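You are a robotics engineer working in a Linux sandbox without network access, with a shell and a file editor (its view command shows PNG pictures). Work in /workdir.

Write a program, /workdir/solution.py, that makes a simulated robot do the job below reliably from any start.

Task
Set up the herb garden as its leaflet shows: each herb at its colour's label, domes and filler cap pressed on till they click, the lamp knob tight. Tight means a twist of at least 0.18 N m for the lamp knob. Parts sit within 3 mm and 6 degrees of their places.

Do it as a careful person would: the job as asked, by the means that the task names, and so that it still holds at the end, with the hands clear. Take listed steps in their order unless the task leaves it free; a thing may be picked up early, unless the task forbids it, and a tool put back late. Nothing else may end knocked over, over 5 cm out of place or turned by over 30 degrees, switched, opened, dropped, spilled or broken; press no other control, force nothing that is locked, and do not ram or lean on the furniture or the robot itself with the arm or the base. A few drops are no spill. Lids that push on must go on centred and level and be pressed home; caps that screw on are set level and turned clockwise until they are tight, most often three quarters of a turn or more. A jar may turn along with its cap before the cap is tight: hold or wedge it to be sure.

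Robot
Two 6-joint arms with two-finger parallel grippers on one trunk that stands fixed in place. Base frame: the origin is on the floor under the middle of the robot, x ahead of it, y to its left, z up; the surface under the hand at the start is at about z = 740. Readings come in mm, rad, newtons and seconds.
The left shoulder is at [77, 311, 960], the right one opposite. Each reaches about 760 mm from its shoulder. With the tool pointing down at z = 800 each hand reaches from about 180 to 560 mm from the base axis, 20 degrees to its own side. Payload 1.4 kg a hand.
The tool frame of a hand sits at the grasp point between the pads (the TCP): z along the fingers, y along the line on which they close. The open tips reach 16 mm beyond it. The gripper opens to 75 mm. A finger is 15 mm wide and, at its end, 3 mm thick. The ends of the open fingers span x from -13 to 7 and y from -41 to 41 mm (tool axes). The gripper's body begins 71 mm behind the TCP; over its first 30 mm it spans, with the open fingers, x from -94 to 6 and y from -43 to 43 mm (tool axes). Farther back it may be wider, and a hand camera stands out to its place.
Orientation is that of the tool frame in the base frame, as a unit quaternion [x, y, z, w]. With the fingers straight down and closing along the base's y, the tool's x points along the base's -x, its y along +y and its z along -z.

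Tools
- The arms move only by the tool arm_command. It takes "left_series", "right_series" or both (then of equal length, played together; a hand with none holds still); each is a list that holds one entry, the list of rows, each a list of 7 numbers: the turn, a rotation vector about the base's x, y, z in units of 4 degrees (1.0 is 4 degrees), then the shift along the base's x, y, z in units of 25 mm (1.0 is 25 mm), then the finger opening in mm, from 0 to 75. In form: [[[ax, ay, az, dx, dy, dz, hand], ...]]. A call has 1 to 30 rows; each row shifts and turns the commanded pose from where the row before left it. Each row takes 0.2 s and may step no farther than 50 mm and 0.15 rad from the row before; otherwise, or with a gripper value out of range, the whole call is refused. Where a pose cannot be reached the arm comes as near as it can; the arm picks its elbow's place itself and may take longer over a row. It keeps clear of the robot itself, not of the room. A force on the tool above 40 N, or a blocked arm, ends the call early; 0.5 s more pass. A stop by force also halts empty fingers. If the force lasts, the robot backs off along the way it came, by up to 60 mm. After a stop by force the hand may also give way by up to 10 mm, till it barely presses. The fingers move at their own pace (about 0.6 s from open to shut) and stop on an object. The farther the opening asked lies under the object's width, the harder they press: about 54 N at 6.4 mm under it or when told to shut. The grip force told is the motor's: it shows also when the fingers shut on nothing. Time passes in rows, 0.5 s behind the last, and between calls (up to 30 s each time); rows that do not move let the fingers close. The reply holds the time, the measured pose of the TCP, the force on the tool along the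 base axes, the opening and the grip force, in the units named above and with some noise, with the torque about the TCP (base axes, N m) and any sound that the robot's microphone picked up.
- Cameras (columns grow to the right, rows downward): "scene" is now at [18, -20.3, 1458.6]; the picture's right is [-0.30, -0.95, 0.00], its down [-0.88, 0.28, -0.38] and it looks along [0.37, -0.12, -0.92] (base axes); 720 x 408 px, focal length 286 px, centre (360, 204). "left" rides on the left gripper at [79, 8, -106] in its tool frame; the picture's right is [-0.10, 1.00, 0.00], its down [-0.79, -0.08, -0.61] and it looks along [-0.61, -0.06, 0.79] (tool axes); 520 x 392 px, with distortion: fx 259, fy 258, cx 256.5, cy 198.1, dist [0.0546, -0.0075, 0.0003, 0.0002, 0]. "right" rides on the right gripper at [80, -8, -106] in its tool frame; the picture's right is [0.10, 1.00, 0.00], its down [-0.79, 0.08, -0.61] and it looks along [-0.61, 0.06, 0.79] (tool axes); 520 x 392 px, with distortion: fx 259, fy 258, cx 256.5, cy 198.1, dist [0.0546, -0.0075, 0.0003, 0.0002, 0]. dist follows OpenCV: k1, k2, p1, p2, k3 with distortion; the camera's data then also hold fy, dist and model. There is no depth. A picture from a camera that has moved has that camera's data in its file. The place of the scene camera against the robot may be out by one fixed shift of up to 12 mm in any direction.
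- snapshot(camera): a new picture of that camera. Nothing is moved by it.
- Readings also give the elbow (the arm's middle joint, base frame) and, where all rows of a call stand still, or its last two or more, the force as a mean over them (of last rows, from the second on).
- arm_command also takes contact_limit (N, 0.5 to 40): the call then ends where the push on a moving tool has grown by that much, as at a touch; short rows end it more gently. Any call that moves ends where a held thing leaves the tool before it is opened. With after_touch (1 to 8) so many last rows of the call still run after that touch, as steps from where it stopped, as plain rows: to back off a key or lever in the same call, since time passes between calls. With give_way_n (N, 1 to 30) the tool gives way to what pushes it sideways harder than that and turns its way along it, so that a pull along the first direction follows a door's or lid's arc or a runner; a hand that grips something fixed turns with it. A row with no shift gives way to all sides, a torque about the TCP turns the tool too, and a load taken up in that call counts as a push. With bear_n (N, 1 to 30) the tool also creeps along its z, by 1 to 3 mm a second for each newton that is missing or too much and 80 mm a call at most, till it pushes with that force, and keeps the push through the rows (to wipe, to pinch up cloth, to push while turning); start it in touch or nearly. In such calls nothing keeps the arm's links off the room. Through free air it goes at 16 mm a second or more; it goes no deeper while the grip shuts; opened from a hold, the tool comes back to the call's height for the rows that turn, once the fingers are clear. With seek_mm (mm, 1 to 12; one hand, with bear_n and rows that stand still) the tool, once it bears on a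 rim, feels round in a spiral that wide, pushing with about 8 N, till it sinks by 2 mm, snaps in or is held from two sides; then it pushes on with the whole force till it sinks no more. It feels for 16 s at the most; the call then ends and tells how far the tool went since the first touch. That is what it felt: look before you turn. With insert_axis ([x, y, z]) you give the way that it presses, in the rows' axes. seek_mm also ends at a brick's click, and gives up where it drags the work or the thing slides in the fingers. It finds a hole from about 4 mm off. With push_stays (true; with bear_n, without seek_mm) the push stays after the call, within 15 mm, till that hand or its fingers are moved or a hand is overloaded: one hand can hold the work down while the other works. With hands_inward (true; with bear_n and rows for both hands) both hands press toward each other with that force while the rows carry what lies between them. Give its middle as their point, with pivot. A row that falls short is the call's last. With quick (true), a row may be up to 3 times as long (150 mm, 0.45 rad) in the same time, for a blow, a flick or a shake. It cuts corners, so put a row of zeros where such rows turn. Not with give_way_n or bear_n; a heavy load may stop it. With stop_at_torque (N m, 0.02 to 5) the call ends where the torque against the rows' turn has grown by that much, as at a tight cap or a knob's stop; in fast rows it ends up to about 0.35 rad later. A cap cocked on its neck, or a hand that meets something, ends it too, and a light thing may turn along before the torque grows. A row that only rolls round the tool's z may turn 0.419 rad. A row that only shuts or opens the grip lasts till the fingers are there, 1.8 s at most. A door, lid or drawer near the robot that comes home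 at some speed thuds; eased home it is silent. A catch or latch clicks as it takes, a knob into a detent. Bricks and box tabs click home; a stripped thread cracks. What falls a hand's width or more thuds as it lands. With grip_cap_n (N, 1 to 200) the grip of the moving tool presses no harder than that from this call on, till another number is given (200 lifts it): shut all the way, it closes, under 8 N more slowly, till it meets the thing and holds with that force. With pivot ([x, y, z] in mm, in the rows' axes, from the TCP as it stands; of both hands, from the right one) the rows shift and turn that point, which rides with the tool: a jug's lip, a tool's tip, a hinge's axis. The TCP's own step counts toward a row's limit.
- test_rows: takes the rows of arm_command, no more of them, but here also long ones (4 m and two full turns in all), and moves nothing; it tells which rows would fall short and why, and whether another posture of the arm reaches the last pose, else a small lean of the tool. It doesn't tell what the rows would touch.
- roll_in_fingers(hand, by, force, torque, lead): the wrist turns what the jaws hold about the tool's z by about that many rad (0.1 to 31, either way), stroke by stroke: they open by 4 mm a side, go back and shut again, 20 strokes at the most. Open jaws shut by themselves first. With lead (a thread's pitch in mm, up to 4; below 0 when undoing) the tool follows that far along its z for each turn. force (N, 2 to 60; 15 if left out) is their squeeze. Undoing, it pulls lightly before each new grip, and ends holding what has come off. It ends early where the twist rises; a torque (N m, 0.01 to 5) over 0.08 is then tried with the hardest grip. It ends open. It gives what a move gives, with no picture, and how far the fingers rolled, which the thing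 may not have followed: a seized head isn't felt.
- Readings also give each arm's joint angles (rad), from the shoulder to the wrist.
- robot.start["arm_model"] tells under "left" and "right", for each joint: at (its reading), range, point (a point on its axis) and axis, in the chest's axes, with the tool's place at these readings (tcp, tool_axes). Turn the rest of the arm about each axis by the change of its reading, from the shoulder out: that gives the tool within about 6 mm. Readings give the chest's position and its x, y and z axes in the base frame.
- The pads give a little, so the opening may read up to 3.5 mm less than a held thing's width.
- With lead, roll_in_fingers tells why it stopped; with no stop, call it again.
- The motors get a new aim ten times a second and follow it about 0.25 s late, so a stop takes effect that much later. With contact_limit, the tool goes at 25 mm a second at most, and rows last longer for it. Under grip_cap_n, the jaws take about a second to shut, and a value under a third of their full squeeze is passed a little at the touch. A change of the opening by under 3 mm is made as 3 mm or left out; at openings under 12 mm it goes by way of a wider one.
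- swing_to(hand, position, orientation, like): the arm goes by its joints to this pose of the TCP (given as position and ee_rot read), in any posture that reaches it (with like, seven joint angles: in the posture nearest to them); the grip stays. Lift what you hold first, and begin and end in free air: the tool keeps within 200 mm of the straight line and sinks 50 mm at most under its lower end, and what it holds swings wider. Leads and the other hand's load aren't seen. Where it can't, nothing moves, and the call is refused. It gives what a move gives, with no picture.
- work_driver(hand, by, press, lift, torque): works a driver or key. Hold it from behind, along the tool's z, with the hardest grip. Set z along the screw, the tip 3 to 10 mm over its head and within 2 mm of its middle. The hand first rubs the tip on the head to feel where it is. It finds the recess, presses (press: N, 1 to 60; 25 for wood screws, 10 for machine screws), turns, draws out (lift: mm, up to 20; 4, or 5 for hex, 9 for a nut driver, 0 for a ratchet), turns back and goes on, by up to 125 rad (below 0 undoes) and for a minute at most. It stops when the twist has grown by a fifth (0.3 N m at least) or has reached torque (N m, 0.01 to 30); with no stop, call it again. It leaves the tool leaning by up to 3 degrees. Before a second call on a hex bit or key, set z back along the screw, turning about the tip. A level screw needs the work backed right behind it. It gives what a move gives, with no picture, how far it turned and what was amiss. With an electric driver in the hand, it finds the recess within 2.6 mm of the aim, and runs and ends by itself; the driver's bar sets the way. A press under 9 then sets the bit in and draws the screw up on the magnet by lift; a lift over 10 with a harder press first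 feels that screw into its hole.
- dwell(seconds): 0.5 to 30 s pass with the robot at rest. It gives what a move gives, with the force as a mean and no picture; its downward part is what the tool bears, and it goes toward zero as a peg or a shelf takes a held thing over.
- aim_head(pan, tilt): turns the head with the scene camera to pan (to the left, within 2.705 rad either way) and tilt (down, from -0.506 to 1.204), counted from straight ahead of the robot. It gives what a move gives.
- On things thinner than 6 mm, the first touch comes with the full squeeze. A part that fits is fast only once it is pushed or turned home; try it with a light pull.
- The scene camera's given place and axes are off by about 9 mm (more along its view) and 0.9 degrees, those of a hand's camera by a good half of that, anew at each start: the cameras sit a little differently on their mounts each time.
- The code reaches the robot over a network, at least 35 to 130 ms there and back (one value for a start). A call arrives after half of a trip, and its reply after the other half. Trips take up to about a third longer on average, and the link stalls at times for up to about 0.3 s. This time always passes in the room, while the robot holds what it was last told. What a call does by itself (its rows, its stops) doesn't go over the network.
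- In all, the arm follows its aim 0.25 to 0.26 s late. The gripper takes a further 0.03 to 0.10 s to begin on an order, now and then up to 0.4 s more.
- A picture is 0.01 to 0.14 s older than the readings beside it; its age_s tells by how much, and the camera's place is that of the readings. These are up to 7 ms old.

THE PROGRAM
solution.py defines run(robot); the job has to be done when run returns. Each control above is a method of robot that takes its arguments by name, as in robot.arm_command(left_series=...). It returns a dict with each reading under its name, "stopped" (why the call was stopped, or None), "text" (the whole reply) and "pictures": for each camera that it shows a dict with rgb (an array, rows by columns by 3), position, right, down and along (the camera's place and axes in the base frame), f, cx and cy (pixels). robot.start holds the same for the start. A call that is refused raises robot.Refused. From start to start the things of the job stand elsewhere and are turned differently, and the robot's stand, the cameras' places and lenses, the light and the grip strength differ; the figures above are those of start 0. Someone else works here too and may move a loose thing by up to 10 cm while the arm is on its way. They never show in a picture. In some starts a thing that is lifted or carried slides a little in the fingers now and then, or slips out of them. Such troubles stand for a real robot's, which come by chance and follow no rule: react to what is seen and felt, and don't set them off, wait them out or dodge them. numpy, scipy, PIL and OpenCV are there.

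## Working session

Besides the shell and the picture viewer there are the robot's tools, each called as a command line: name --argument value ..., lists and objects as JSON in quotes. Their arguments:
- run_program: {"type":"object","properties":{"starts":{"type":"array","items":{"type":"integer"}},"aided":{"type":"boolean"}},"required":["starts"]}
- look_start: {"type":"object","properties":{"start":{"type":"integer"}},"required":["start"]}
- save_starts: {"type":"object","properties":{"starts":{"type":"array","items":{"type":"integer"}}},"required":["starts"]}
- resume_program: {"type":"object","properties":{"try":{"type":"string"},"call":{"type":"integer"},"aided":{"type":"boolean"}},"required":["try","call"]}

Start 0 reads:
clock: 0.0
left_position: [265.6, 461.8, 976.2]
left_ee_rot: [-0.001, 1.0, 0.005, 0.0]
left_contact_force: [0.1, 0.9, -0.1]
left_ft_torque: [0.0, 0.0, 0.0]
left_grip_width: 74.9
left_finger_force: 0.0
left_joint angles: [-0.571, 0.091, 0.0, 1.745, 1.299, 1.58, -0.569]
left_elbow: [97.0, 323.9, 1222.9]
right_position: [294.3, -153.9, 1007.2]
right_ee_rot: [-0.001, 1.0, 0.002, -0.003]
right_contact_force: [0.1, -0.9, -0.3]
right_ft_torque: [-0.02, -0.03, 0.0]
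right_grip_width: 74.9
right_finger_force: 0.0
right_joint angles: [0.48, 0.169, 0.0, 1.534, 1.442, 1.564, 0.478]
right_elbow: [117.2, -270.0, 1220.0]
chest position: [-0.0, -0.1, 960.0]
chest axes: [[1.0, -0.0004, 0.0], [0.0004, 1.0, 0.0], [0.0, 0.0, 1.0]]
head pan, tilt: [-0.307, 1.176]
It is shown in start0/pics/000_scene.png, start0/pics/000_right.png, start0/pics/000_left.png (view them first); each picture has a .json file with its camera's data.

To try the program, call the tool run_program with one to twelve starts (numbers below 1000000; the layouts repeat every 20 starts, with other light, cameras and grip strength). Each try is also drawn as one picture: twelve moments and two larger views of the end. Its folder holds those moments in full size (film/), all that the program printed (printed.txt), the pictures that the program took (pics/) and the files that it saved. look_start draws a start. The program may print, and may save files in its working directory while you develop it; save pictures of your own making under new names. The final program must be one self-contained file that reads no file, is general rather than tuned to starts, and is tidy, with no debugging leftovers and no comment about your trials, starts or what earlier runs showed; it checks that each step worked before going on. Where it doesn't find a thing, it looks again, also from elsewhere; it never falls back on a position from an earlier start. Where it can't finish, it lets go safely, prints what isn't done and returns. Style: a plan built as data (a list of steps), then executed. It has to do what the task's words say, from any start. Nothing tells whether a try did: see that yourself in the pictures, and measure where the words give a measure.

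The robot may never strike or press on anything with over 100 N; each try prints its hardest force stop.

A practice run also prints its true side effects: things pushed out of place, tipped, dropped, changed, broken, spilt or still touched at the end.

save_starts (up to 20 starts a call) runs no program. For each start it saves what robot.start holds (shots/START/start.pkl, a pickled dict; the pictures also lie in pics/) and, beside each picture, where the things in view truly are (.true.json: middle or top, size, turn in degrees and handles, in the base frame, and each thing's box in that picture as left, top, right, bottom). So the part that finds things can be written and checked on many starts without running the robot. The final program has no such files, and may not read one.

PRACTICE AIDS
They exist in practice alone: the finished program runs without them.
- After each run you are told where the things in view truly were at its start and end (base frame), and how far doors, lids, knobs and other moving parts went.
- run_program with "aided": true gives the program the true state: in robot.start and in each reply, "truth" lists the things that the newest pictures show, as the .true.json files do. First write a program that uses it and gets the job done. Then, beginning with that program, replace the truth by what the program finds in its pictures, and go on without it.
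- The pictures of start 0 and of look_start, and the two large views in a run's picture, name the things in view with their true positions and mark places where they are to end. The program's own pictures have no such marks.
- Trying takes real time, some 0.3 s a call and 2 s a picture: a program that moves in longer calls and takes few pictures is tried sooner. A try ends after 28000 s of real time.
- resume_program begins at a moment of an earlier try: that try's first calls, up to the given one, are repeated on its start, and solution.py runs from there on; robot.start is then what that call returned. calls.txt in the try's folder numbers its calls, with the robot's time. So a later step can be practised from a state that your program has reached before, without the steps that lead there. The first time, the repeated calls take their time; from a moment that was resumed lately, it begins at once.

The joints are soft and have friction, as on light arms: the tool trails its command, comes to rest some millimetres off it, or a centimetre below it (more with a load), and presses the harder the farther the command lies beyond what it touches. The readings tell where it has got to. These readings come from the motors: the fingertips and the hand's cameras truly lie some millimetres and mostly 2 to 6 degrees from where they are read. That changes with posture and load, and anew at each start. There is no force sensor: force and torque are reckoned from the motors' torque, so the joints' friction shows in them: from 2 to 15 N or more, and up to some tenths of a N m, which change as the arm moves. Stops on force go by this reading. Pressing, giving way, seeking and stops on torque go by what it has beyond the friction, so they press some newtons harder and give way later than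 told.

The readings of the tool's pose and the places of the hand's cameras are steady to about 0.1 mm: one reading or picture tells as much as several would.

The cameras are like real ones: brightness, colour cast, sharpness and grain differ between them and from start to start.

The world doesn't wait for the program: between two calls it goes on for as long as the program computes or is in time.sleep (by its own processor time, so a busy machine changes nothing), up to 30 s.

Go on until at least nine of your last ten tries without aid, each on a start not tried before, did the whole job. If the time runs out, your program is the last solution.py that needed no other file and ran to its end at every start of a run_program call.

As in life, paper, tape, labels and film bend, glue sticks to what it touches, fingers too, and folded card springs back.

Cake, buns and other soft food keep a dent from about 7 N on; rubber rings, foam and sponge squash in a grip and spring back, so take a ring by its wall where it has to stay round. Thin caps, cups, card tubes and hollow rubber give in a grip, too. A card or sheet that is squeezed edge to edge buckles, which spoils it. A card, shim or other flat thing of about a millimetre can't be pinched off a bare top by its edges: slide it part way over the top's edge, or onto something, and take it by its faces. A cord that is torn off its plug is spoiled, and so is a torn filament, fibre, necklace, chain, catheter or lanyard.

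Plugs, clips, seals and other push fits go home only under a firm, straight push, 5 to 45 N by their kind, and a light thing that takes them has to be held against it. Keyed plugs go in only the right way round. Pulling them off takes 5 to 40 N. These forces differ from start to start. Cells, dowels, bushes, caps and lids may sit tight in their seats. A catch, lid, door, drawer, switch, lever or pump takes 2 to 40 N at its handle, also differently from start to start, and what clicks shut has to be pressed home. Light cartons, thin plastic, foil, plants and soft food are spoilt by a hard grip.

```bash
cd /workdir; ls -laR . | head -50; for f in start0/pics/*.json; do echo $f; cat $f; echo; done; nproc; free -g; python3 -V; pip list 2>/dev/null
```

```text
.:
total 16
drwxr-xr-x  4 agent agent 4096 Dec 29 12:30 .
drwxr-xr-x 22 root  root  4096 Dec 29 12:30 ..
drwxr-xr-x  2 agent agent 4096 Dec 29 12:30 pics
drwxr-xr-x  3 agent agent 4096 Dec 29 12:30 start0

./pics:
total 8
drwxr-xr-x 2 agent agent 4096 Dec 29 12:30 .
drwxr-xr-x 4 agent agent 4096 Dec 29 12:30 ..

./start0:
total 12
drwxr-xr-x 3 agent agent 4096 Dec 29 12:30 .
drwxr-xr-x 4 agent agent 4096 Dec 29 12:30 ..
drwxr-xr-x 2 agent agent 4096 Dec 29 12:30 pics

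./start0/pics:
total 1080
drwxr-xr-x 2 agent agent   4096 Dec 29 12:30 .
drwxr-xr-x 3 agent agent   4096 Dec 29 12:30 ..
-rw-r--r-- 1 agent agent    275 Jan  1  1970 000_left.json
-rw-r--r-- 1 agent agent 293302 Jan  1  1970 000_left.png
-rw-r--r-- 1 agent agent    274 Jan  1  1970 000_right.json
-rw-r--r-- 1 agent agent 283155 Jan  1  1970 000_right.png
-rw-r--r-- 1 agent agent    194 Jan  1  1970 000_scene.json
-rw-r--r-- 1 agent agent 503625 Jan  1  1970 000_scene.png
start0/pics/000_left.json
{"position": [186.4, 468.8, 1082.4], "right": [0.0956, 0.9954, 0.0106], "down": [0.7876, -0.0821, 0.6106], "along": [0.6086, -0.0501, -0.7918], "f": 259.0, "cx": 256.5, "cy": 198.1, "fy": 258.0, "dist": [0.0546, -0.0075, 0.0003, 0.0002, 0], "model": "radial", "age_s": 0.021}
start0/pics/000_right.json
{"position": [215.5, -163.2, 1113.8], "right": [-0.0993, 0.9951, 0.0056], "down": [0.791, 0.0754, 0.6072], "along": [0.6038, 0.0647, -0.7945], "f": 259.0, "cx": 256.5, "cy": 198.1, "fy": 258.0, "dist": [0.0546, -0.0075, 0.0003, 0.0002, 0], "model": "radial", "age_s": 0.035}
start0/pics/000_scene.json
{"position": [18.0, -20.3, 1458.6], "right": [-0.303, -0.953, 0.0], "down": [-0.8799, 0.2797, -0.3841], "along": [0.3661, -0.1164, -0.9233], "f": 285.9, "cx": 360.0, "cy": 204.0, "age_s": 0.049}
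2
               total        used        free      shared  buff/cache   available
Mem:               3           0           3           0           0           3
Swap:              0           0           0
Python 3.13.15
```

View /workdir/start0/pics/000_scene.png

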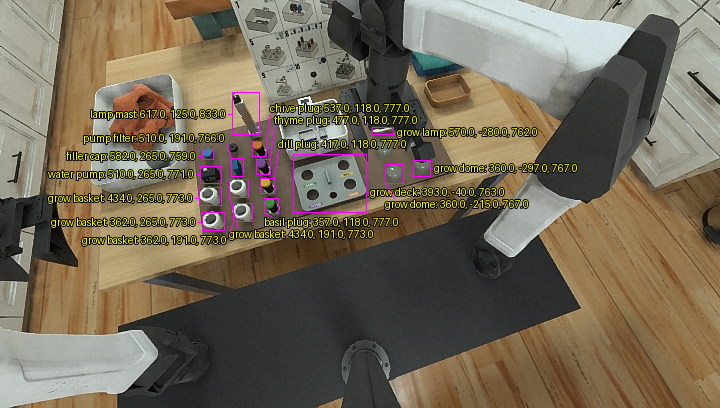

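View /workdir/start0/pics/000_right.png

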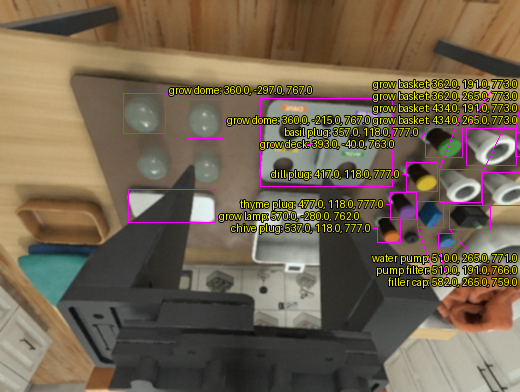

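View /workdir/start0/pics/000_left.png

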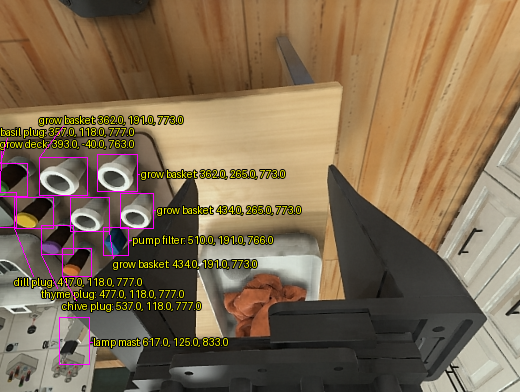

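save_starts --starts '[0,1,2,3,4,5,6,7,8,9,10,11,12,13,14,15,16,17,18,19]'

```text
shots/0: start.pkl, pics/000_scene.true.json, pics/000_right.true.json, pics/000_left.true.json
shots/1: start.pkl, pics/000_scene.true.json, pics/000_right.true.json, pics/000_left.true.json
shots/2: start.pkl, pics/000_scene.true.json, pics/000_right.true.json, pics/000_left.true.json
shots/3: start.pkl, pics/000_scene.true.json, pics/000_right.true.json, pics/000_left.true.json
shots/4: start.pkl, pics/000_scene.true.json, pics/000_right.true.json, pics/000_left.true.json
shots/5: start.pkl, pics/000_scene.true.json, pics/000_right.true.json, pics/000_left.true.json
shots/6: start.pkl, pics/000_scene.true.json, pics/000_right.true.json, pics/000_left.true.json
shots/7: start.pkl, pics/000_scene.true.json, pics/000_right.true.json, pics/000_left.true.json
shots/8: start.pkl, pics/000_scene.true.json, pics/000_right.true.json, pics/000_left.true.json
shots/9: start.pkl, pics/000_scene.true.json, pics/000_right.true.json, pics/000_left.true.json
shots/10: start.pkl, pics/000_scene.true.json, pics/000_right.true.json, pics/000_left.true.json
shots/11: start.pkl, pics/000_scene.true.json, pics/000_right.true.json, pics/000_left.true.json
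shots/12: start.pkl, pics/000_scene.true.json, pics/000_right.true.json, pics/000_left.true.json
shots/13: start.pkl, pics/000_scene.true.json, pics/000_right.true.json, pics/000_left.true.json
shots/14: start.pkl, pics/000_scene.true.json, pics/000_right.true.json, pics/000_left.true.json
shots/15: start.pkl, pics/000_scene.true.json, pics/000_right.true.json, pics/000_left.true.json
shots/16: start.pkl, pics/000_scene.true.json, pics/000_right.true.json, pics/000_left.true.json
shots/17: start.pkl, pics/000_scene.true.json, pics/000_right.true.json, pics/000_left.true.json
shots/18: start.pkl, pics/000_scene.true.json, pics/000_right.true.json, pics/000_left.true.json
shots/19: start.pkl, pics/000_scene.true.json, pics/000_right.true.json, pics/000_left.true.json
```

look_start --start 1

```text
clock: 0.0
left_position: [263.2, 459.6, 975.7]
left_ee_rot: [-0.001, 1.0, 0.003, -0.005]
left_contact_force: [0.2, -0.6, -0.1]
left_ft_torque: [-0.01, 0.02, -0.01]
left_grip_width: 75.1
left_finger_force: 0.1
left_joint angles: [-0.569, 0.089, 0.0, 1.751, 1.307, 1.58, -0.567]
left_elbow: [97.0, 323.0, 1223.0]
right_position: [291.5, -163.7, 978.0]
right_ee_rot: [0.002, 1.0, 0.003, 0.002]
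right_contact_force: [0.0, -0.3, -0.1]
right_ft_torque: [0.01, -0.02, 0.0]
right_grip_width: 75.1
right_finger_force: 0.0
right_joint angles: [0.457, 0.129, 0.0, 1.695, 1.311, 1.566, 0.459]
right_elbow: [108.0, -276.0, 1222.3]
chest position: [-0.1, 0.0, 960.0]
chest axes: [[1.0, -0.0004, 0.0], [0.0004, 1.0, 0.0], [0.0, 0.0, 1.0]]
head pan, tilt: [0.03, 0.976]
pictures: runs/002_start1/pics/000_scene.png, runs/002_start1/pics/000_right.png, runs/002_start1/pics/000_left.png
```

```bash
cd /workdir; ls shots/0 shots/0/pics; for f in shots/0/pics/*.true.json; do echo $f; cat $f; echo; done; python3 -c "
import pickle
s=pickle.load(open('shots/0/start.pkl','rb'))
for k,v in s.items():
    if k=='pictures':
        for c,p in v.items(): print(c,{a:(b if a!='rgb' else b.shape) for a,b in p.items()})
    else: print(k,repr(v))
"; python3 -c "
import cv2,scipy,numpy,PIL;print(cv2.__version__,scipy.__version__,numpy.__version__,PIL.__version__)"; python3 -c "import matplotlib" ; python3 -c "import mujoco"; which gcc g++
```

```text
shots/0:
pics
start.pkl

shots/0/pics:
000_left.json
000_left.png
000_left.true.json
000_right.json
000_right.png
000_right.true.json
000_scene.json
000_scene.png
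000_scene.true.json
shots/0/pics/000_left.true.json
{"time_s": 0.0, "things": [{"name": "water pump", "centre": [510.0, 265.0, 771.0], "size": [40.0, 28.0, 44.0], "yaw": -90.0, "tilt": 0, "foot_top_z": [749.0, 793.0]}, {"name": "pump filter", "centre": [510.0, 191.0, 766.0], "size": [14.0, 34.0, 34.0], "yaw": -90.0, "tilt": 0, "foot_top_z": [749.0, 783.0], "box": [103, 227, 128, 255]}, {"name": "grow deck", "centre": [393.0, -40.0, 763.0], "size": [176.0, 136.0, 29.0], "yaw": -90.0, "tilt": 0, "foot_top_z": [749.0, 778.0], "box": [-13, 192, 16, 227]}, {"name": "grow basket", "centre": [434.0, 265.0, 773.0], "size": [41.0, 41.0, 48.0], "yaw": -90.0, "tilt": 0, "foot_top_z": [749.0, 796.0], "box": [120, 193, 153, 228]}, {"name": "basil plug", "centre": [357.0, 118.0, 777.0], "size": [25.0, 25.0, 56.0], "yaw": -90.0, "tilt": 0, "foot_top_z": [749.0, 805.0], "box": [-13, 163, 27, 196]}, {"name": "grow basket", "centre": [434.0, 191.0, 773.0], "size": [41.0, 41.0, 48.0], "yaw": -90.0, "tilt": 0, "foot_top_z": [749.0, 796.0], "box": [70, 197, 109, 231]}, {"name": "dill plug", "centre": [417.0, 118.0, 777.0], "size": [25.0, 25.0, 56.0], "yaw": -90.0, "tilt": 0, "foot_top_z": [749.0, 805.0], "box": [14, 197, 53, 228]}, {"name": "grow basket", "centre": [362.0, 265.0, 773.0], "size": [41.0, 41.0, 48.0], "yaw": -90.0, "tilt": 0, "foot_top_z": [749.0, 796.0], "box": [97, 154, 137, 191]}, {"name": "thyme plug", "centre": [477.0, 118.0, 777.0], "size": [25.0, 25.0, 56.0], "yaw": -90.0, "tilt": 0, "foot_top_z": [749.0, 805.0], "box": [41, 225, 73, 254]}, {"name": "grow basket", "centre": [362.0, 191.0, 773.0], "size": [41.0, 41.0, 48.0], "yaw": -90.0, "tilt": 0, "foot_top_z": [749.0, 796.0], "box": [39, 157, 87, 195]}, {"name": "chive plug", "centre": [537.0, 118.0, 777.0], "size": [25.0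, 25.0, 56.0], "yaw": -90.0, "tilt": 0, "foot_top_z": [749.0, 805.0], "box": [62, 248, 91, 276]}, {"name": "lamp mast", "centre": [617.0, 125.0, 833.0], "size": [24.0, 14.0, 168.0], "yaw": -90.0, "tilt": 0, "foot_top_z": [749.0, 917.0], "box": [59, 317, 89, 364]}, {"name": "grow lamp", "centre": [570.0, -280.0, 762.0], "size": [150.0, 130.0, 27.0], "yaw": -90.0, "tilt": 0, "foot_top_z": [749.0, 776.0]}, {"name": "filler cap", "centre": [582.0, 265.0, 759.0], "size": [26.0, 26.0, 20.0], "yaw": -90.0, "tilt": 0, "foot_top_z": [749.0, 769.0]}, {"name": "grow dome", "centre": [360.0, -215.0, 767.0], "size": [48.0, 48.0, 36.0], "yaw": -90.0, "tilt": 0, "foot_top_z": [749.0, 785.0]}, {"name": "grow dome", "centre": [360.0, -297.0, 767.0], "size": [48.0, 48.0, 36.0], "yaw": -90.0, "tilt": 0, "foot_top_z": [749.0, 785.0]}]}
shots/0/pics/000_right.true.json
{"time_s": 0.0, "things": [{"name": "water pump", "centre": [510.0, 265.0, 771.0], "size": [40.0, 28.0, 44.0], "yaw": -90.0, "tilt": 0, "foot_top_z": [749.0, 793.0], "box": [449, 205, 490, 229]}, {"name": "pump filter", "centre": [510.0, 191.0, 766.0], "size": [14.0, 34.0, 34.0], "yaw": -90.0, "tilt": 0, "foot_top_z": [749.0, 783.0], "box": [417, 201, 443, 227]}, {"name": "grow deck", "centre": [393.0, -40.0, 763.0], "size": [176.0, 136.0, 29.0], "yaw": -90.0, "tilt": 0, "foot_top_z": [749.0, 778.0], "box": [260, 98, 392, 186]}, {"name": "grow basket", "centre": [434.0, 265.0, 773.0], "size": [41.0, 41.0, 48.0], "yaw": -90.0, "tilt": 0, "foot_top_z": [749.0, 796.0], "box": [482, 172, 527, 205]}, {"name": "basil plug", "centre": [357.0, 118.0, 777.0], "size": [25.0, 25.0, 56.0], "yaw": -90.0, "tilt": 0, "foot_top_z": [749.0, 805.0], "box": [425, 127, 462, 157]}, {"name": "grow basket", "centre": [434.0, 191.0, 773.0], "size": [41.0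, 41.0, 48.0], "yaw": -90.0, "tilt": 0, "foot_top_z": [749.0, 796.0], "box": [439, 169, 481, 202]}, {"name": "dill plug", "centre": [417.0, 118.0, 777.0], "size": [25.0, 25.0, 56.0], "yaw": -90.0, "tilt": 0, "foot_top_z": [749.0, 805.0], "box": [406, 162, 437, 191]}, {"name": "grow basket", "centre": [362.0, 265.0, 773.0], "size": [41.0, 41.0, 48.0], "yaw": -90.0, "tilt": 0, "foot_top_z": [749.0, 796.0], "box": [515, 132, 527, 156]}, {"name": "thyme plug", "centre": [477.0, 118.0, 777.0], "size": [25.0, 25.0, 56.0], "yaw": -90.0, "tilt": 0, "foot_top_z": [749.0, 805.0], "box": [390, 192, 416, 219]}, {"name": "grow basket", "centre": [362.0, 191.0, 773.0], "size": [41.0, 41.0, 48.0], "yaw": -90.0, "tilt": 0, "foot_top_z": [749.0, 796.0], "box": [466, 128, 516, 165]}, {"name": "chive plug", "centre": [537.0, 118.0, 777.0], "size": [25.0, 25.0, 56.0], "yaw": -90.0, "tilt": 0, "foot_top_z": [749.0, 805.0], "box": [377, 217, 400, 242]}, {"name": "lamp mast", "centre": [617.0, 125.0, 833.0], "size": [24.0, 14.0, 168.0], "yaw": -90.0, "tilt": 0, "foot_top_z": [749.0, 917.0]}, {"name": "grow lamp", "centre": [570.0, -280.0, 762.0], "size": [150.0, 130.0, 27.0], "yaw": -90.0, "tilt": 0, "foot_top_z": [749.0, 776.0], "box": [128, 189, 215, 222]}, {"name": "filler cap", "centre": [582.0, 265.0, 759.0], "size": [26.0, 26.0, 20.0], "yaw": -90.0, "tilt": 0, "foot_top_z": [749.0, 769.0], "box": [438, 233, 455, 247]}, {"name": "grow dome", "centre": [360.0, -215.0, 767.0], "size": [48.0, 48.0, 36.0], "yaw": -90.0, "tilt": 0, "foot_top_z": [749.0, 785.0], "box": [187, 99, 223, 138]}, {"name": "grow dome", "centre": [360.0, -297.0, 767.0], "size": [48.0, 48.0, 36.0], "yaw": -90.0, "tilt": 0, "foot_top_z": [749.0, 785.0], "box": [123, 93, 165, 133]}]}
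shots/0/pics/000_scene.true.json
{"time_s": 0.0, "things": [{"name": "water pump", "centre": [510.0, 265.0, 771.0], "size": [40.0, 28.0, 44.0], "yaw": -90.0, "tilt": 0, "foot_top_z": [749.0, 793.0], "box": [200, 166, 221, 183]}, {"name": "pump filter", "centre": [510.0, 191.0, 766.0], "size": [14.0, 34.0, 34.0], "yaw": -90.0, "tilt": 0, "foot_top_z": [749.0, 783.0], "box": [231, 158, 243, 176]}, {"name": "grow deck", "centre": [393.0, -40.0, 763.0], "size": [176.0, 136.0, 29.0], "yaw": -90.0, "tilt": 0, "foot_top_z": [749.0, 778.0], "box": [293, 154, 366, 212]}, {"name": "grow basket", "centre": [434.0, 265.0, 773.0], "size": [41.0, 41.0, 48.0], "yaw": -90.0, "tilt": 0, "foot_top_z": [749.0, 796.0], "box": [199, 187, 221, 205]}, {"name": "basil plug", "centre": [357.0, 118.0, 777.0], "size": [25.0, 25.0, 56.0], "yaw": -90.0, "tilt": 0, "foot_top_z": [749.0, 805.0], "box": [264, 198, 278, 213]}, {"name": "grow basket", "centre": [434.0, 191.0, 773.0], "size": [41.0, 41.0, 48.0], "yaw": -90.0, "tilt": 0, "foot_top_z": [749.0, 796.0], "box": [229, 179, 248, 197]}, {"name": "dill plug", "centre": [417.0, 118.0, 777.0], "size": [25.0, 25.0, 56.0], "yaw": -90.0, "tilt": 0, "foot_top_z": [749.0, 805.0], "box": [260, 178, 274, 193]}, {"name": "grow basket", "centre": [362.0, 265.0, 773.0], "size": [41.0, 41.0, 48.0], "yaw": -90.0, "tilt": 0, "foot_top_z": [749.0, 796.0], "box": [202, 212, 224, 230]}, {"name": "thyme plug", "centre": [477.0, 118.0, 777.0], "size": [25.0, 25.0, 56.0], "yaw": -90.0, "tilt": 0, "foot_top_z": [749.0, 805.0], "box": [256, 159, 270, 174]}, {"name": "grow basket", "centre": [362.0, 191.0, 773.0], "size": [41.0, 41.0, 48.0], "yaw": -90.0, "tilt": 0, "foot_top_z": [749.0, 796.0], "box": [233, 203, 252, 221]}, {"name": "chive plug", "centre": [537.0, 118.0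, 777.0], "size": [25.0, 25.0, 56.0], "yaw": -90.0, "tilt": 0, "foot_top_z": [749.0, 805.0], "box": [252, 141, 266, 156]}, {"name": "lamp mast", "centre": [617.0, 125.0, 833.0], "size": [24.0, 14.0, 168.0], "yaw": -90.0, "tilt": 0, "foot_top_z": [749.0, 917.0], "box": [232, 92, 259, 134]}, {"name": "grow lamp", "centre": [570.0, -280.0, 762.0], "size": [150.0, 130.0, 27.0], "yaw": -90.0, "tilt": 0, "foot_top_z": [749.0, 776.0], "box": [372, 127, 393, 134]}, {"name": "filler cap", "centre": [582.0, 265.0, 759.0], "size": [26.0, 26.0, 20.0], "yaw": -90.0, "tilt": 0, "foot_top_z": [749.0, 769.0], "box": [202, 149, 213, 159]}, {"name": "grow dome", "centre": [360.0, -215.0, 767.0], "size": [48.0, 48.0, 36.0], "yaw": -90.0, "tilt": 0, "foot_top_z": [749.0, 785.0], "box": [385, 164, 403, 183]}, {"name": "grow dome", "centre": [360.0, -297.0, 767.0], "size": [48.0, 48.0, 36.0], "yaw": -90.0, "tilt": 0, "foot_top_z": [749.0, 785.0], "box": [413, 160, 430, 176]}]}
stopped None
text 'clock: 0.0\nleft_position: [265.6, 461.8, 976.2]\nleft_ee_rot: [-0.001, 1.0, 0.005, 0.0]\nleft_contact_force: [0.1, 0.9, -0.1]\nleft_ft_torque: [0.0, 0.0, 0.0]\nleft_grip_width: 74.9\nleft_finger_force: 0.0\nleft_joint angles: [-0.571, 0.091, 0.0, 1.745, 1.299, 1.58, -0.569]\nleft_elbow: [97.0, 323.9, 1222.9]\nright_position: [294.3, -153.9, 1007.2]\nright_ee_rot: [-0.001, 1.0, 0.002, -0.003]\nright_contact_force: [0.1, -0.9, -0.3]\nright_ft_torque: [-0.02, -0.03, 0.0]\nright_grip_width: 74.9\nright_finger_force: 0.0\nright_joint angles: [0.48, 0.169, 0.0, 1.534, 1.442, 1.564, 0.478]\nright_elbow: [117.2, -270.0, 1220.0]\nchest position: [-0.0, -0.1, 960.0]\nchest axes: [[1.0, -0.0004, 0.0], [0.0004, 1.0, 0.0], [0.0, 0.0, 1.0]]\nhead pan, tilt: [-0.307, 1.176]'
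clock 0.0
left_position [265.6, 461.8, 976.2]
left_ee_rot [-0.001, 1.0, 0.005, 0.0]
left_contact_force [0.1, 0.9, -0.1]
left_ft_torque [0.0, 0.0, 0.0]
left_grip_width 74.9
left_finger_force 0.0
left_joint angles [-0.571, 0.091, 0.0, 1.745, 1.299, 1.58, -0.569]
left_elbow [97.0, 323.9, 1222.9]
right_position [294.3, -153.9, 1007.2]
right_ee_rot [-0.001, 1.0, 0.002, -0.003]
right_contact_force [0.1, -0.9, -0.3]
right_ft_torque [-0.02, -0.03, 0.0]
right_grip_width 74.9
right_finger_force 0.0
right_joint angles [0.48, 0.169, 0.0, 1.534, 1.442, 1.564, 0.478]
right_elbow [117.2, -270.0, 1220.0]
chest position [-0.0, -0.1, 960.0]
chest axes [[1.0, -0.0004, 0.0], [0.0004, 1.0, 0.0], [0.0, 0.0, 1.0]]
head pan, tilt [-0.307, 1.176]
scene {'position': array([  18. ,  -20.3, 1458.6]), 'right': array([-0.303, -0.953,  0.   ]), 'down': array([-0.8799,  0.2797, -0.3841]), 'along': array([ 0.3661, -0.1164, -0.9233]), 'f': 285.9, 'cx': 360.0, 'cy': 204.0, 'age_s': 0.049, 'rgb': (408, 720, 3)}
right {'position': array([ 215.5, -163.2, 1113.8]), 'right': array([-0.0993,  0.9951,  0.0056]), 'down': array([0.791 , 0.0754, 0.6072]), 'along': array([ 0.6038,  0.0647, -0.7945]), 'f': 259.0, 'cx': 256.5, 'cy': 198.1, 'fy': 258.0, 'dist': array([ 0.0546, -0.0075,  0.0003,  0.0002,  0.    ]), 'model': 'radial', 'age_s': 0.035, 'rgb': (392, 520, 3)}
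left {'position': array([ 186.4,  468.8, 1082.4]), 'right': array([0.0956, 0.9954, 0.0106]), 'down': array([ 0.7876, -0.0821,  0.6106]), 'along': array([ 0.6086, -0.0501, -0.7918]), 'f': 259.0, 'cx': 256.5, 'cy': 198.1, 'fy': 258.0, 'dist': array([ 0.0546, -0.0075,  0.0003,  0.0002,  0.    ]), 'model': 'radial', 'age_s': 0.021, 'rgb': (392, 520, 3)}
arm_model {'left': {'at': [-0.57107, 0.09146, 0.0, 1.74568, 1.29922, 1.58022, -0.5688], 'range': [[-2.58309, 3.01942], [-1.53589, 2.05949], [0.0, 0.0], [0.03491, 3.05433], [-1.53589, 1.53589], [0.03491, 3.10669], [-2.05949, 2.05949]], 'point': [[60.0, 300.0, -40.9], [76.8, 310.8, 0.0], [76.8, 310.8, 0.0], [97.1, 323.8, 262.9], [309.3, 460.1, 256.3], [342.8, 481.7, 182.5], [309.6, 460.7, 147.0]], 'axis': [[0.0, 0.0, -1.0], [-0.5405, 0.8413, 0.0], [0.0, 0.0, 0.0], [-0.5405, 0.8413, 0.0], [-0.5405, 0.8413, 0.0], [0.8413, 0.5405, 0.0054], [0.0005, -0.0108, 0.9999]], 'slides': [False, False, False, False, False, False, False], 'tcp': [265.5, 462.0, 16.1], 'tool_axes': [[-1.0, -0.0023, 0.0005], [-0.0023, 0.9999, 0.0108], [-0.0005, 0.0108, -0.9999]]}, 'right': {'at': [0.48014, 0.1693, 0.0, 1.53432, 1.44112, 1.56312, 0.47822], 'range': [[-2.58309, 3.01942], [-1.53589, 2.05949], [0.0, 0.0], [0.03491, 3.05433], [-1.53589, 1.53589], [0.03491, 3.10669], [-2.05949, 2.05949]], 'point': [[60.0, -300.0, -40.9], [77.7, -290.7, 0.0], [77.7, -290.7, 0.0], [117.2, -270.2, 260.2], [339.6, -154.3, 287.3], [374.4, -136.2, 213.1], [339.2, -154.3, 178.0]], 'axis': [[0.0, 0.0, 1.0], [-0.4619, 0.8869, 0.0], [0.0, 0.0, 0.0], [-0.4619, 0.8869, 0.0], [-0.4619, 0.8869, 0.0], [-0.8869, -0.4619, 0.0032], [-0.0063, 0.0053, -1.0]], 'slides': [False, False, False, False, False, False, False], 'tcp': [294.3, -153.7, 47.2], 'tool_axes': [[-1.0, -0.0019, 0.0063],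 [-0.0019, 1.0, 0.0053], [-0.0063, 0.0053, -1.0]]}}
4.12.0 1.16.1 2.3.5 12.3.0Traceback (most recent call last):
  File "<string>", line 1, in <module>
    import matplotlib
ModuleNotFoundError: No module named 'matplotlib'
which: no gcc in (/usr/local/sbin:/usr/local/bin:/usr/sbin:/usr/bin:/sbin:/bin)
which: no g++ in (/usr/local/sbin:/usr/local/bin:/usr/sbin:/usr/bin:/sbin:/bin)
```

View /workdir/runs/002_start1/pics/000_scene.png

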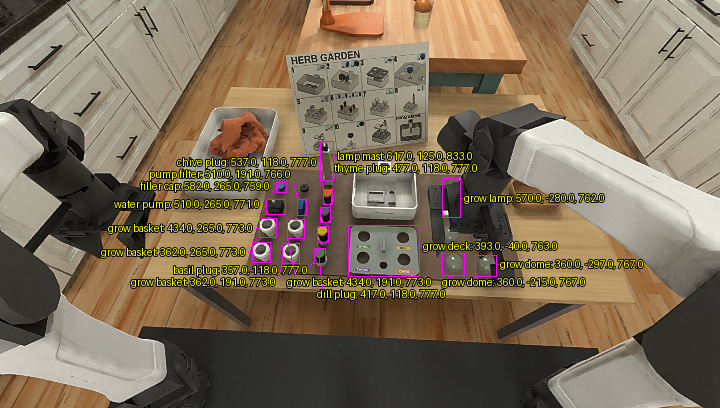

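```bash
cd /workdir; cat > tab.py <<'E'
import json,pickle
for s in range(20):
    th={}
    for c in ['scene','left','right']:
        for t in json.load(open(f'shots/{s}/pics/000_{c}.true.json'))['things']:
            th[(t['name'],tuple(t['centre']))]=t
    st=pickle.load(open(f'shots/{s}/start.pkl','rb'))
    print(s,st['left_position'],st['right_position'],st['head pan, tilt'], st['chest position'])
    print('   ',' | '.join(f"{k[0].split()[0] if 'plug' in k[0] else k[0].split()[1]} {int(k[1][0])},{int(k[1][1])},{int(k[1][2])} {t['yaw']:.0f}" for k,t in sorted(th.items())))
E
python3 tab.py
python3 -c "
import cv2,numpy as np
ims=[cv2.imread(f'shots/{s}/pics/000_scene.png') for s in range(20)]
for k in range(2):
    m=np.vstack([np.hstack(ims[k*10+i*2:k*10+i*2+2]) for i in range(5)])
    cv2.imwrite(f'pics/scenes{k}.png',m)
"
```

```text
0 [265.6, 461.8, 976.2] [294.3, -153.9, 1007.2] [-0.307, 1.176] [-0.0, -0.1, 960.0]
    basil 357,118,777 -90 | chive 537,118,777 -90 | dill 417,118,777 -90 | cap 582,265,759 -90 | basket 362,191,773 -90 | basket 362,265,773 -90 | basket 434,191,773 -90 | basket 434,265,773 -90 | deck 393,-40,763 -90 | dome 360,-297,767 -90 | dome 360,-215,767 -90 | lamp 570,-280,762 -90 | mast 617,125,833 -90 | filter 510,191,766 -90 | thyme 477,118,777 -90 | pump 510,265,771 -90
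1 [263.2, 459.6, 975.7] [291.5, -163.7, 978.0] [0.03, 0.976] [-0.1, 0.0, 960.0]
    basil 357,118,777 -90 | chive 537,118,777 -90 | dill 417,118,777 -90 | cap 582,265,759 -90 | basket 362,191,773 -90 | basket 362,265,773 -90 | basket 434,191,773 -90 | basket 434,265,773 -90 | deck 393,-40,763 -90 | dome 360,-297,767 -90 | dome 360,-215,767 -90 | lamp 570,-280,762 -90 | mast 617,125,833 -90 | filter 510,191,766 -90 | thyme 477,118,777 -90 | pump 510,265,771 -90
2 [265.5, 462.3, 975.8] [315.6, -111.3, 978.1] [-0.035, 1.0] [0.0, -0.0, 959.8]
    basil 357,118,777 -90 | chive 537,118,777 -90 | dill 417,118,777 -90 | cap 582,265,759 -90 | basket 362,191,773 -90 | basket 362,265,773 -90 | basket 434,191,773 -90 | basket 434,265,773 -90 | deck 393,-40,763 -90 | dome 360,-297,767 -90 | dome 360,-215,767 -90 | lamp 570,-280,762 -90 | mast 617,125,833 -90 | filter 510,191,766 -90 | thyme 477,118,777 -90 | pump 510,265,771 -90
3 [264.8, 460.0, 976.9] [297.7, -148.4, 1017.6] [-0.192, 1.007] [0.1, -0.0, 960.1]
    basil 357,118,777 -90 | chive 537,118,777 -90 | dill 417,118,777 -90 | cap 582,265,759 -90 | basket 362,191,773 -90 | basket 362,265,773 -90 | basket 434,191,773 -90 | basket 434,265,773 -90 | deck 393,-40,763 -90 | dome 360,-297,767 -90 | dome 360,-215,767 -90 | lamp 570,-280,762 -90 | mast 617,125,833 -90 | filter 510,191,766 -90 | thyme 477,118,777 -90 | pump 510,265,771 -90
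4 [266.0, 462.2, 1023.1] [304.4, -133.2, 977.5] [-0.307, 1.042] [-0.0, 0.2, 960.0]
    basil 357,118,777 -90 | chive 537,118,777 -90 | dill 417,118,777 -90 | cap 582,265,759 -90 | basket 362,191,773 -90 | basket 362,265,773 -90 | basket 434,191,773 -90 | basket 434,265,773 -90 | deck 393,-40,763 -90 | dome 360,-297,767 -90 | dome 360,-215,767 -90 | lamp 570,-280,762 -90 | mast 617,125,833 -90 | filter 510,191,766 -90 | thyme 477,118,777 -90 | pump 510,265,771 -90
5 [263.6, 460.4, 976.8] [307.1, -127.7, 977.8] [0.016, 0.983] [-0.1, 0.1, 959.9]
    basil 357,118,777 -90 | chive 537,118,777 -90 | dill 417,118,777 -90 | cap 582,265,759 -90 | basket 362,191,773 -90 | basket 362,265,773 -90 | basket 434,191,773 -90 | basket 434,265,773 -90 | deck 393,-40,763 -90 | dome 360,-297,767 -90 | dome 360,-215,767 -90 | lamp 570,-280,762 -90 | mast 617,125,833 -90 | filter 510,191,766 -90 | thyme 477,118,777 -90 | pump 510,265,771 -90
6 [263.4, 458.9, 1014.3] [301.9, -140.8, 977.8] [0.045, 0.986] [-0.0, 0.1, 960.0]
    basil 357,118,777 -90 | chive 537,118,777 -90 | dill 417,118,777 -90 | cap 582,265,759 -90 | basket 362,191,773 -90 | basket 362,265,773 -90 | basket 434,191,773 -90 | basket 434,265,773 -90 | deck 393,-40,763 -90 | dome 360,-297,767 -90 | dome 360,-215,767 -90 | lamp 570,-280,762 -90 | mast 617,125,833 -90 | filter 510,191,766 -90 | thyme 477,118,777 -90 | pump 510,265,771 -90
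7 [263.7, 459.1, 1026.7] [311.2, -117.9, 978.3] [-0.232, 0.899] [0.2, -0.1, 959.9]
    basil 357,118,777 -90 | chive 537,118,777 -90 | dill 417,118,777 -90 | cap 582,265,759 -90 | basket 362,191,773 -90 | basket 362,265,773 -90 | basket 434,191,773 -90 | basket 434,265,773 -90 | deck 393,-40,763 -90 | dome 360,-297,767 -90 | dome 360,-215,767 -90 | lamp 570,-280,762 -90 | mast 617,125,833 -90 | filter 510,191,766 -90 | thyme 477,118,777 -90 | pump 510,265,771 -90
8 [265.1, 460.9, 976.3] [296.5, -153.3, 978.0] [-0.127, 0.89] [-0.1, 0.0, 960.0]
    basil 357,118,777 -90 | chive 537,118,777 -90 | dill 417,118,777 -90 | cap 582,265,759 -90 | basket 362,191,773 -90 | basket 362,265,773 -90 | basket 434,191,773 -90 | basket 434,265,773 -90 | deck 393,-40,763 -90 | dome 360,-297,767 -90 | dome 360,-215,767 -90 | lamp 570,-280,762 -90 | mast 617,125,833 -90 | filter 510,191,766 -90 | thyme 477,118,777 -90 | pump 510,265,771 -90
9 [262.8, 458.7, 1017.8] [309.2, -133.6, 981.2] [0.099, 0.997] [-0.1, 0.0, 959.8]
    basil 357,118,777 -90 | chive 537,118,777 -90 | dill 417,118,777 -90 | cap 582,265,759 -90 | basket 362,191,773 -90 | basket 362,265,773 -90 | basket 434,191,773 -90 | basket 434,265,773 -90 | deck 393,-40,763 -90 | dome 360,-297,767 -90 | dome 360,-215,767 -90 | lamp 570,-280,762 -90 | mast 617,125,833 -90 | filter 510,191,766 -90 | thyme 477,118,777 -90 | pump 510,265,771 -90
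10 [265.7, 462.7, 976.6] [307.9, -129.0, 978.0] [-0.377, 1.091] [0.0, 0.1, 960.0]
    basil 357,118,777 -90 | chive 537,118,777 -90 | dill 417,118,777 -90 | cap 582,265,759 -90 | basket 362,191,773 -90 | basket 362,265,773 -90 | basket 434,191,773 -90 | basket 434,265,773 -90 | deck 393,-40,763 -90 | dome 360,-297,767 -90 | dome 360,-215,767 -90 | lamp 570,-280,762 -90 | mast 617,125,833 -90 | filter 510,191,766 -90 | thyme 477,118,777 -90 | pump 510,265,771 -90
11 [265.2, 461.9, 976.4] [255.2, -96.6, 1013.5] [0.017, 0.976] [0.1, -0.0, 959.8]
    basil 357,118,777 -90 | chive 537,118,777 -90 | dill 417,118,777 -90 | cap 582,265,759 -90 | basket 362,191,773 -90 | basket 362,265,773 -90 | basket 434,191,773 -90 | basket 434,265,773 -90 | deck 393,-40,763 -90 | dome 360,-297,767 -90 | dome 360,-215,767 -90 | lamp 570,-280,762 -90 | mast 617,125,833 -90 | filter 510,191,766 -90 | thyme 477,118,777 -90 | pump 510,265,771 -90
12 [265.6, 462.7, 976.8] [310.3, -121.4, 978.3] [-0.286, 1.056] [-0.1, -0.1, 959.8]
    basil 357,118,777 -90 | chive 537,118,777 -90 | dill 417,118,777 -90 | cap 582,265,759 -90 | basket 362,191,773 -90 | basket 362,265,773 -90 | basket 434,191,773 -90 | basket 434,265,773 -90 | deck 393,-40,763 -90 | dome 360,-297,767 -90 | dome 360,-215,767 -90 | lamp 570,-280,762 -90 | mast 617,125,833 -90 | filter 510,191,766 -90 | thyme 477,118,777 -90 | pump 510,265,771 -90
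13 [264.7, 460.5, 976.9] [314.4, -108.0, 977.7] [-0.236, 1.03] [0.1, 0.0, 959.8]
    basil 357,118,777 -90 | chive 537,118,777 -90 | dill 417,118,777 -90 | cap 582,265,759 -90 | basket 362,191,773 -90 | basket 362,265,773 -90 | basket 434,191,773 -90 | basket 434,265,773 -90 | deck 393,-40,763 -90 | dome 360,-297,767 -90 | dome 360,-215,767 -90 | lamp 570,-280,762 -90 | mast 617,125,833 -90 | filter 510,191,766 -90 | thyme 477,118,777 -90 | pump 510,265,771 -90
14 [263.2, 458.9, 1005.7] [296.0, -153.6, 977.8] [0.119, 1.004] [0.2, 0.1, 960.1]
    basil 357,118,777 -90 | chive 537,118,777 -90 | dill 417,118,777 -90 | cap 582,265,759 -90 | basket 362,191,773 -90 | basket 362,265,773 -90 | basket 434,191,773 -90 | basket 434,265,773 -90 | deck 393,-40,763 -90 | dome 360,-297,767 -90 | dome 360,-215,767 -90 | lamp 570,-280,762 -90 | mast 617,125,833 -90 | filter 510,191,766 -90 | thyme 477,118,777 -90 | pump 510,265,771 -90
15 [265.4, 460.9, 975.8] [297.6, -147.7, 1027.9] [0.283, 0.826] [0.1, 0.0, 960.0]
    basil 357,118,777 -90 | chive 537,118,777 -90 | dill 417,118,777 -90 | cap 582,265,759 -90 | basket 362,191,773 -90 | basket 362,265,773 -90 | basket 434,191,773 -90 | basket 434,265,773 -90 | deck 393,-40,763 -90 | dome 360,-297,767 -90 | dome 360,-215,767 -90 | lamp 570,-280,762 -90 | mast 617,125,833 -90 | filter 510,191,766 -90 | thyme 477,118,777 -90 | pump 510,265,771 -90
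16 [263.9, 458.9, 1013.0] [311.7, -120.4, 978.1] [-0.215, 0.841] [0.1, 0.1, 960.1]
    basil 357,118,777 -90 | chive 537,118,777 -90 | dill 417,118,777 -90 | cap 582,265,759 -90 | basket 362,191,773 -90 | basket 362,265,773 -90 | basket 434,191,773 -90 | basket 434,265,773 -90 | deck 393,-40,763 -90 | dome 360,-297,767 -90 | dome 360,-215,767 -90 | lamp 570,-280,762 -90 | mast 617,125,833 -90 | filter 510,191,766 -90 | thyme 477,118,777 -90 | pump 510,265,771 -90
17 [264.4, 460.5, 977.2] [253.2, -100.6, 1019.6] [0.038, 0.977] [0.1, 0.1, 959.9]
    basil 357,118,777 -90 | chive 537,118,777 -90 | dill 417,118,777 -90 | cap 582,265,759 -90 | basket 362,191,773 -90 | basket 362,265,773 -90 | basket 434,191,773 -90 | basket 434,265,773 -90 | deck 393,-40,763 -90 | dome 360,-297,767 -90 | dome 360,-215,767 -90 | lamp 570,-280,762 -90 | mast 617,125,833 -90 | filter 510,191,766 -90 | thyme 477,118,777 -90 | pump 510,265,771 -90
18 [265.3, 462.2, 976.2] [258.6, -89.6, 1017.7] [-0.059, 0.96] [-0.0, 0.1, 959.9]
    basil 357,118,777 -90 | chive 537,118,777 -90 | dill 417,118,777 -90 | cap 582,265,759 -90 | basket 362,191,773 -90 | basket 362,265,773 -90 | basket 434,191,773 -90 | basket 434,265,773 -90 | deck 393,-40,763 -90 | dome 360,-297,767 -90 | dome 360,-215,767 -90 | lamp 570,-280,762 -90 | mast 617,125,833 -90 | filter 510,191,766 -90 | thyme 477,118,777 -90 | pump 510,265,771 -90
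19 [264.5, 461.1, 975.4] [311.7, -118.0, 978.3] [-0.028, 1.005] [-0.2, 0.1, 960.1]
    basil 357,118,777 -90 | chive 537,118,777 -90 | dill 417,118,777 -90 | cap 582,265,759 -90 | basket 362,191,773 -90 | basket 362,265,773 -90 | basket 434,191,773 -90 | basket 434,265,773 -90 | deck 393,-40,763 -90 | dome 360,-297,767 -90 | dome 360,-215,767 -90 | lamp 570,-280,762 -90 | mast 617,125,833 -90 | filter 510,191,766 -90 | thyme 477,118,777 -90 | pump 510,265,771 -90
```

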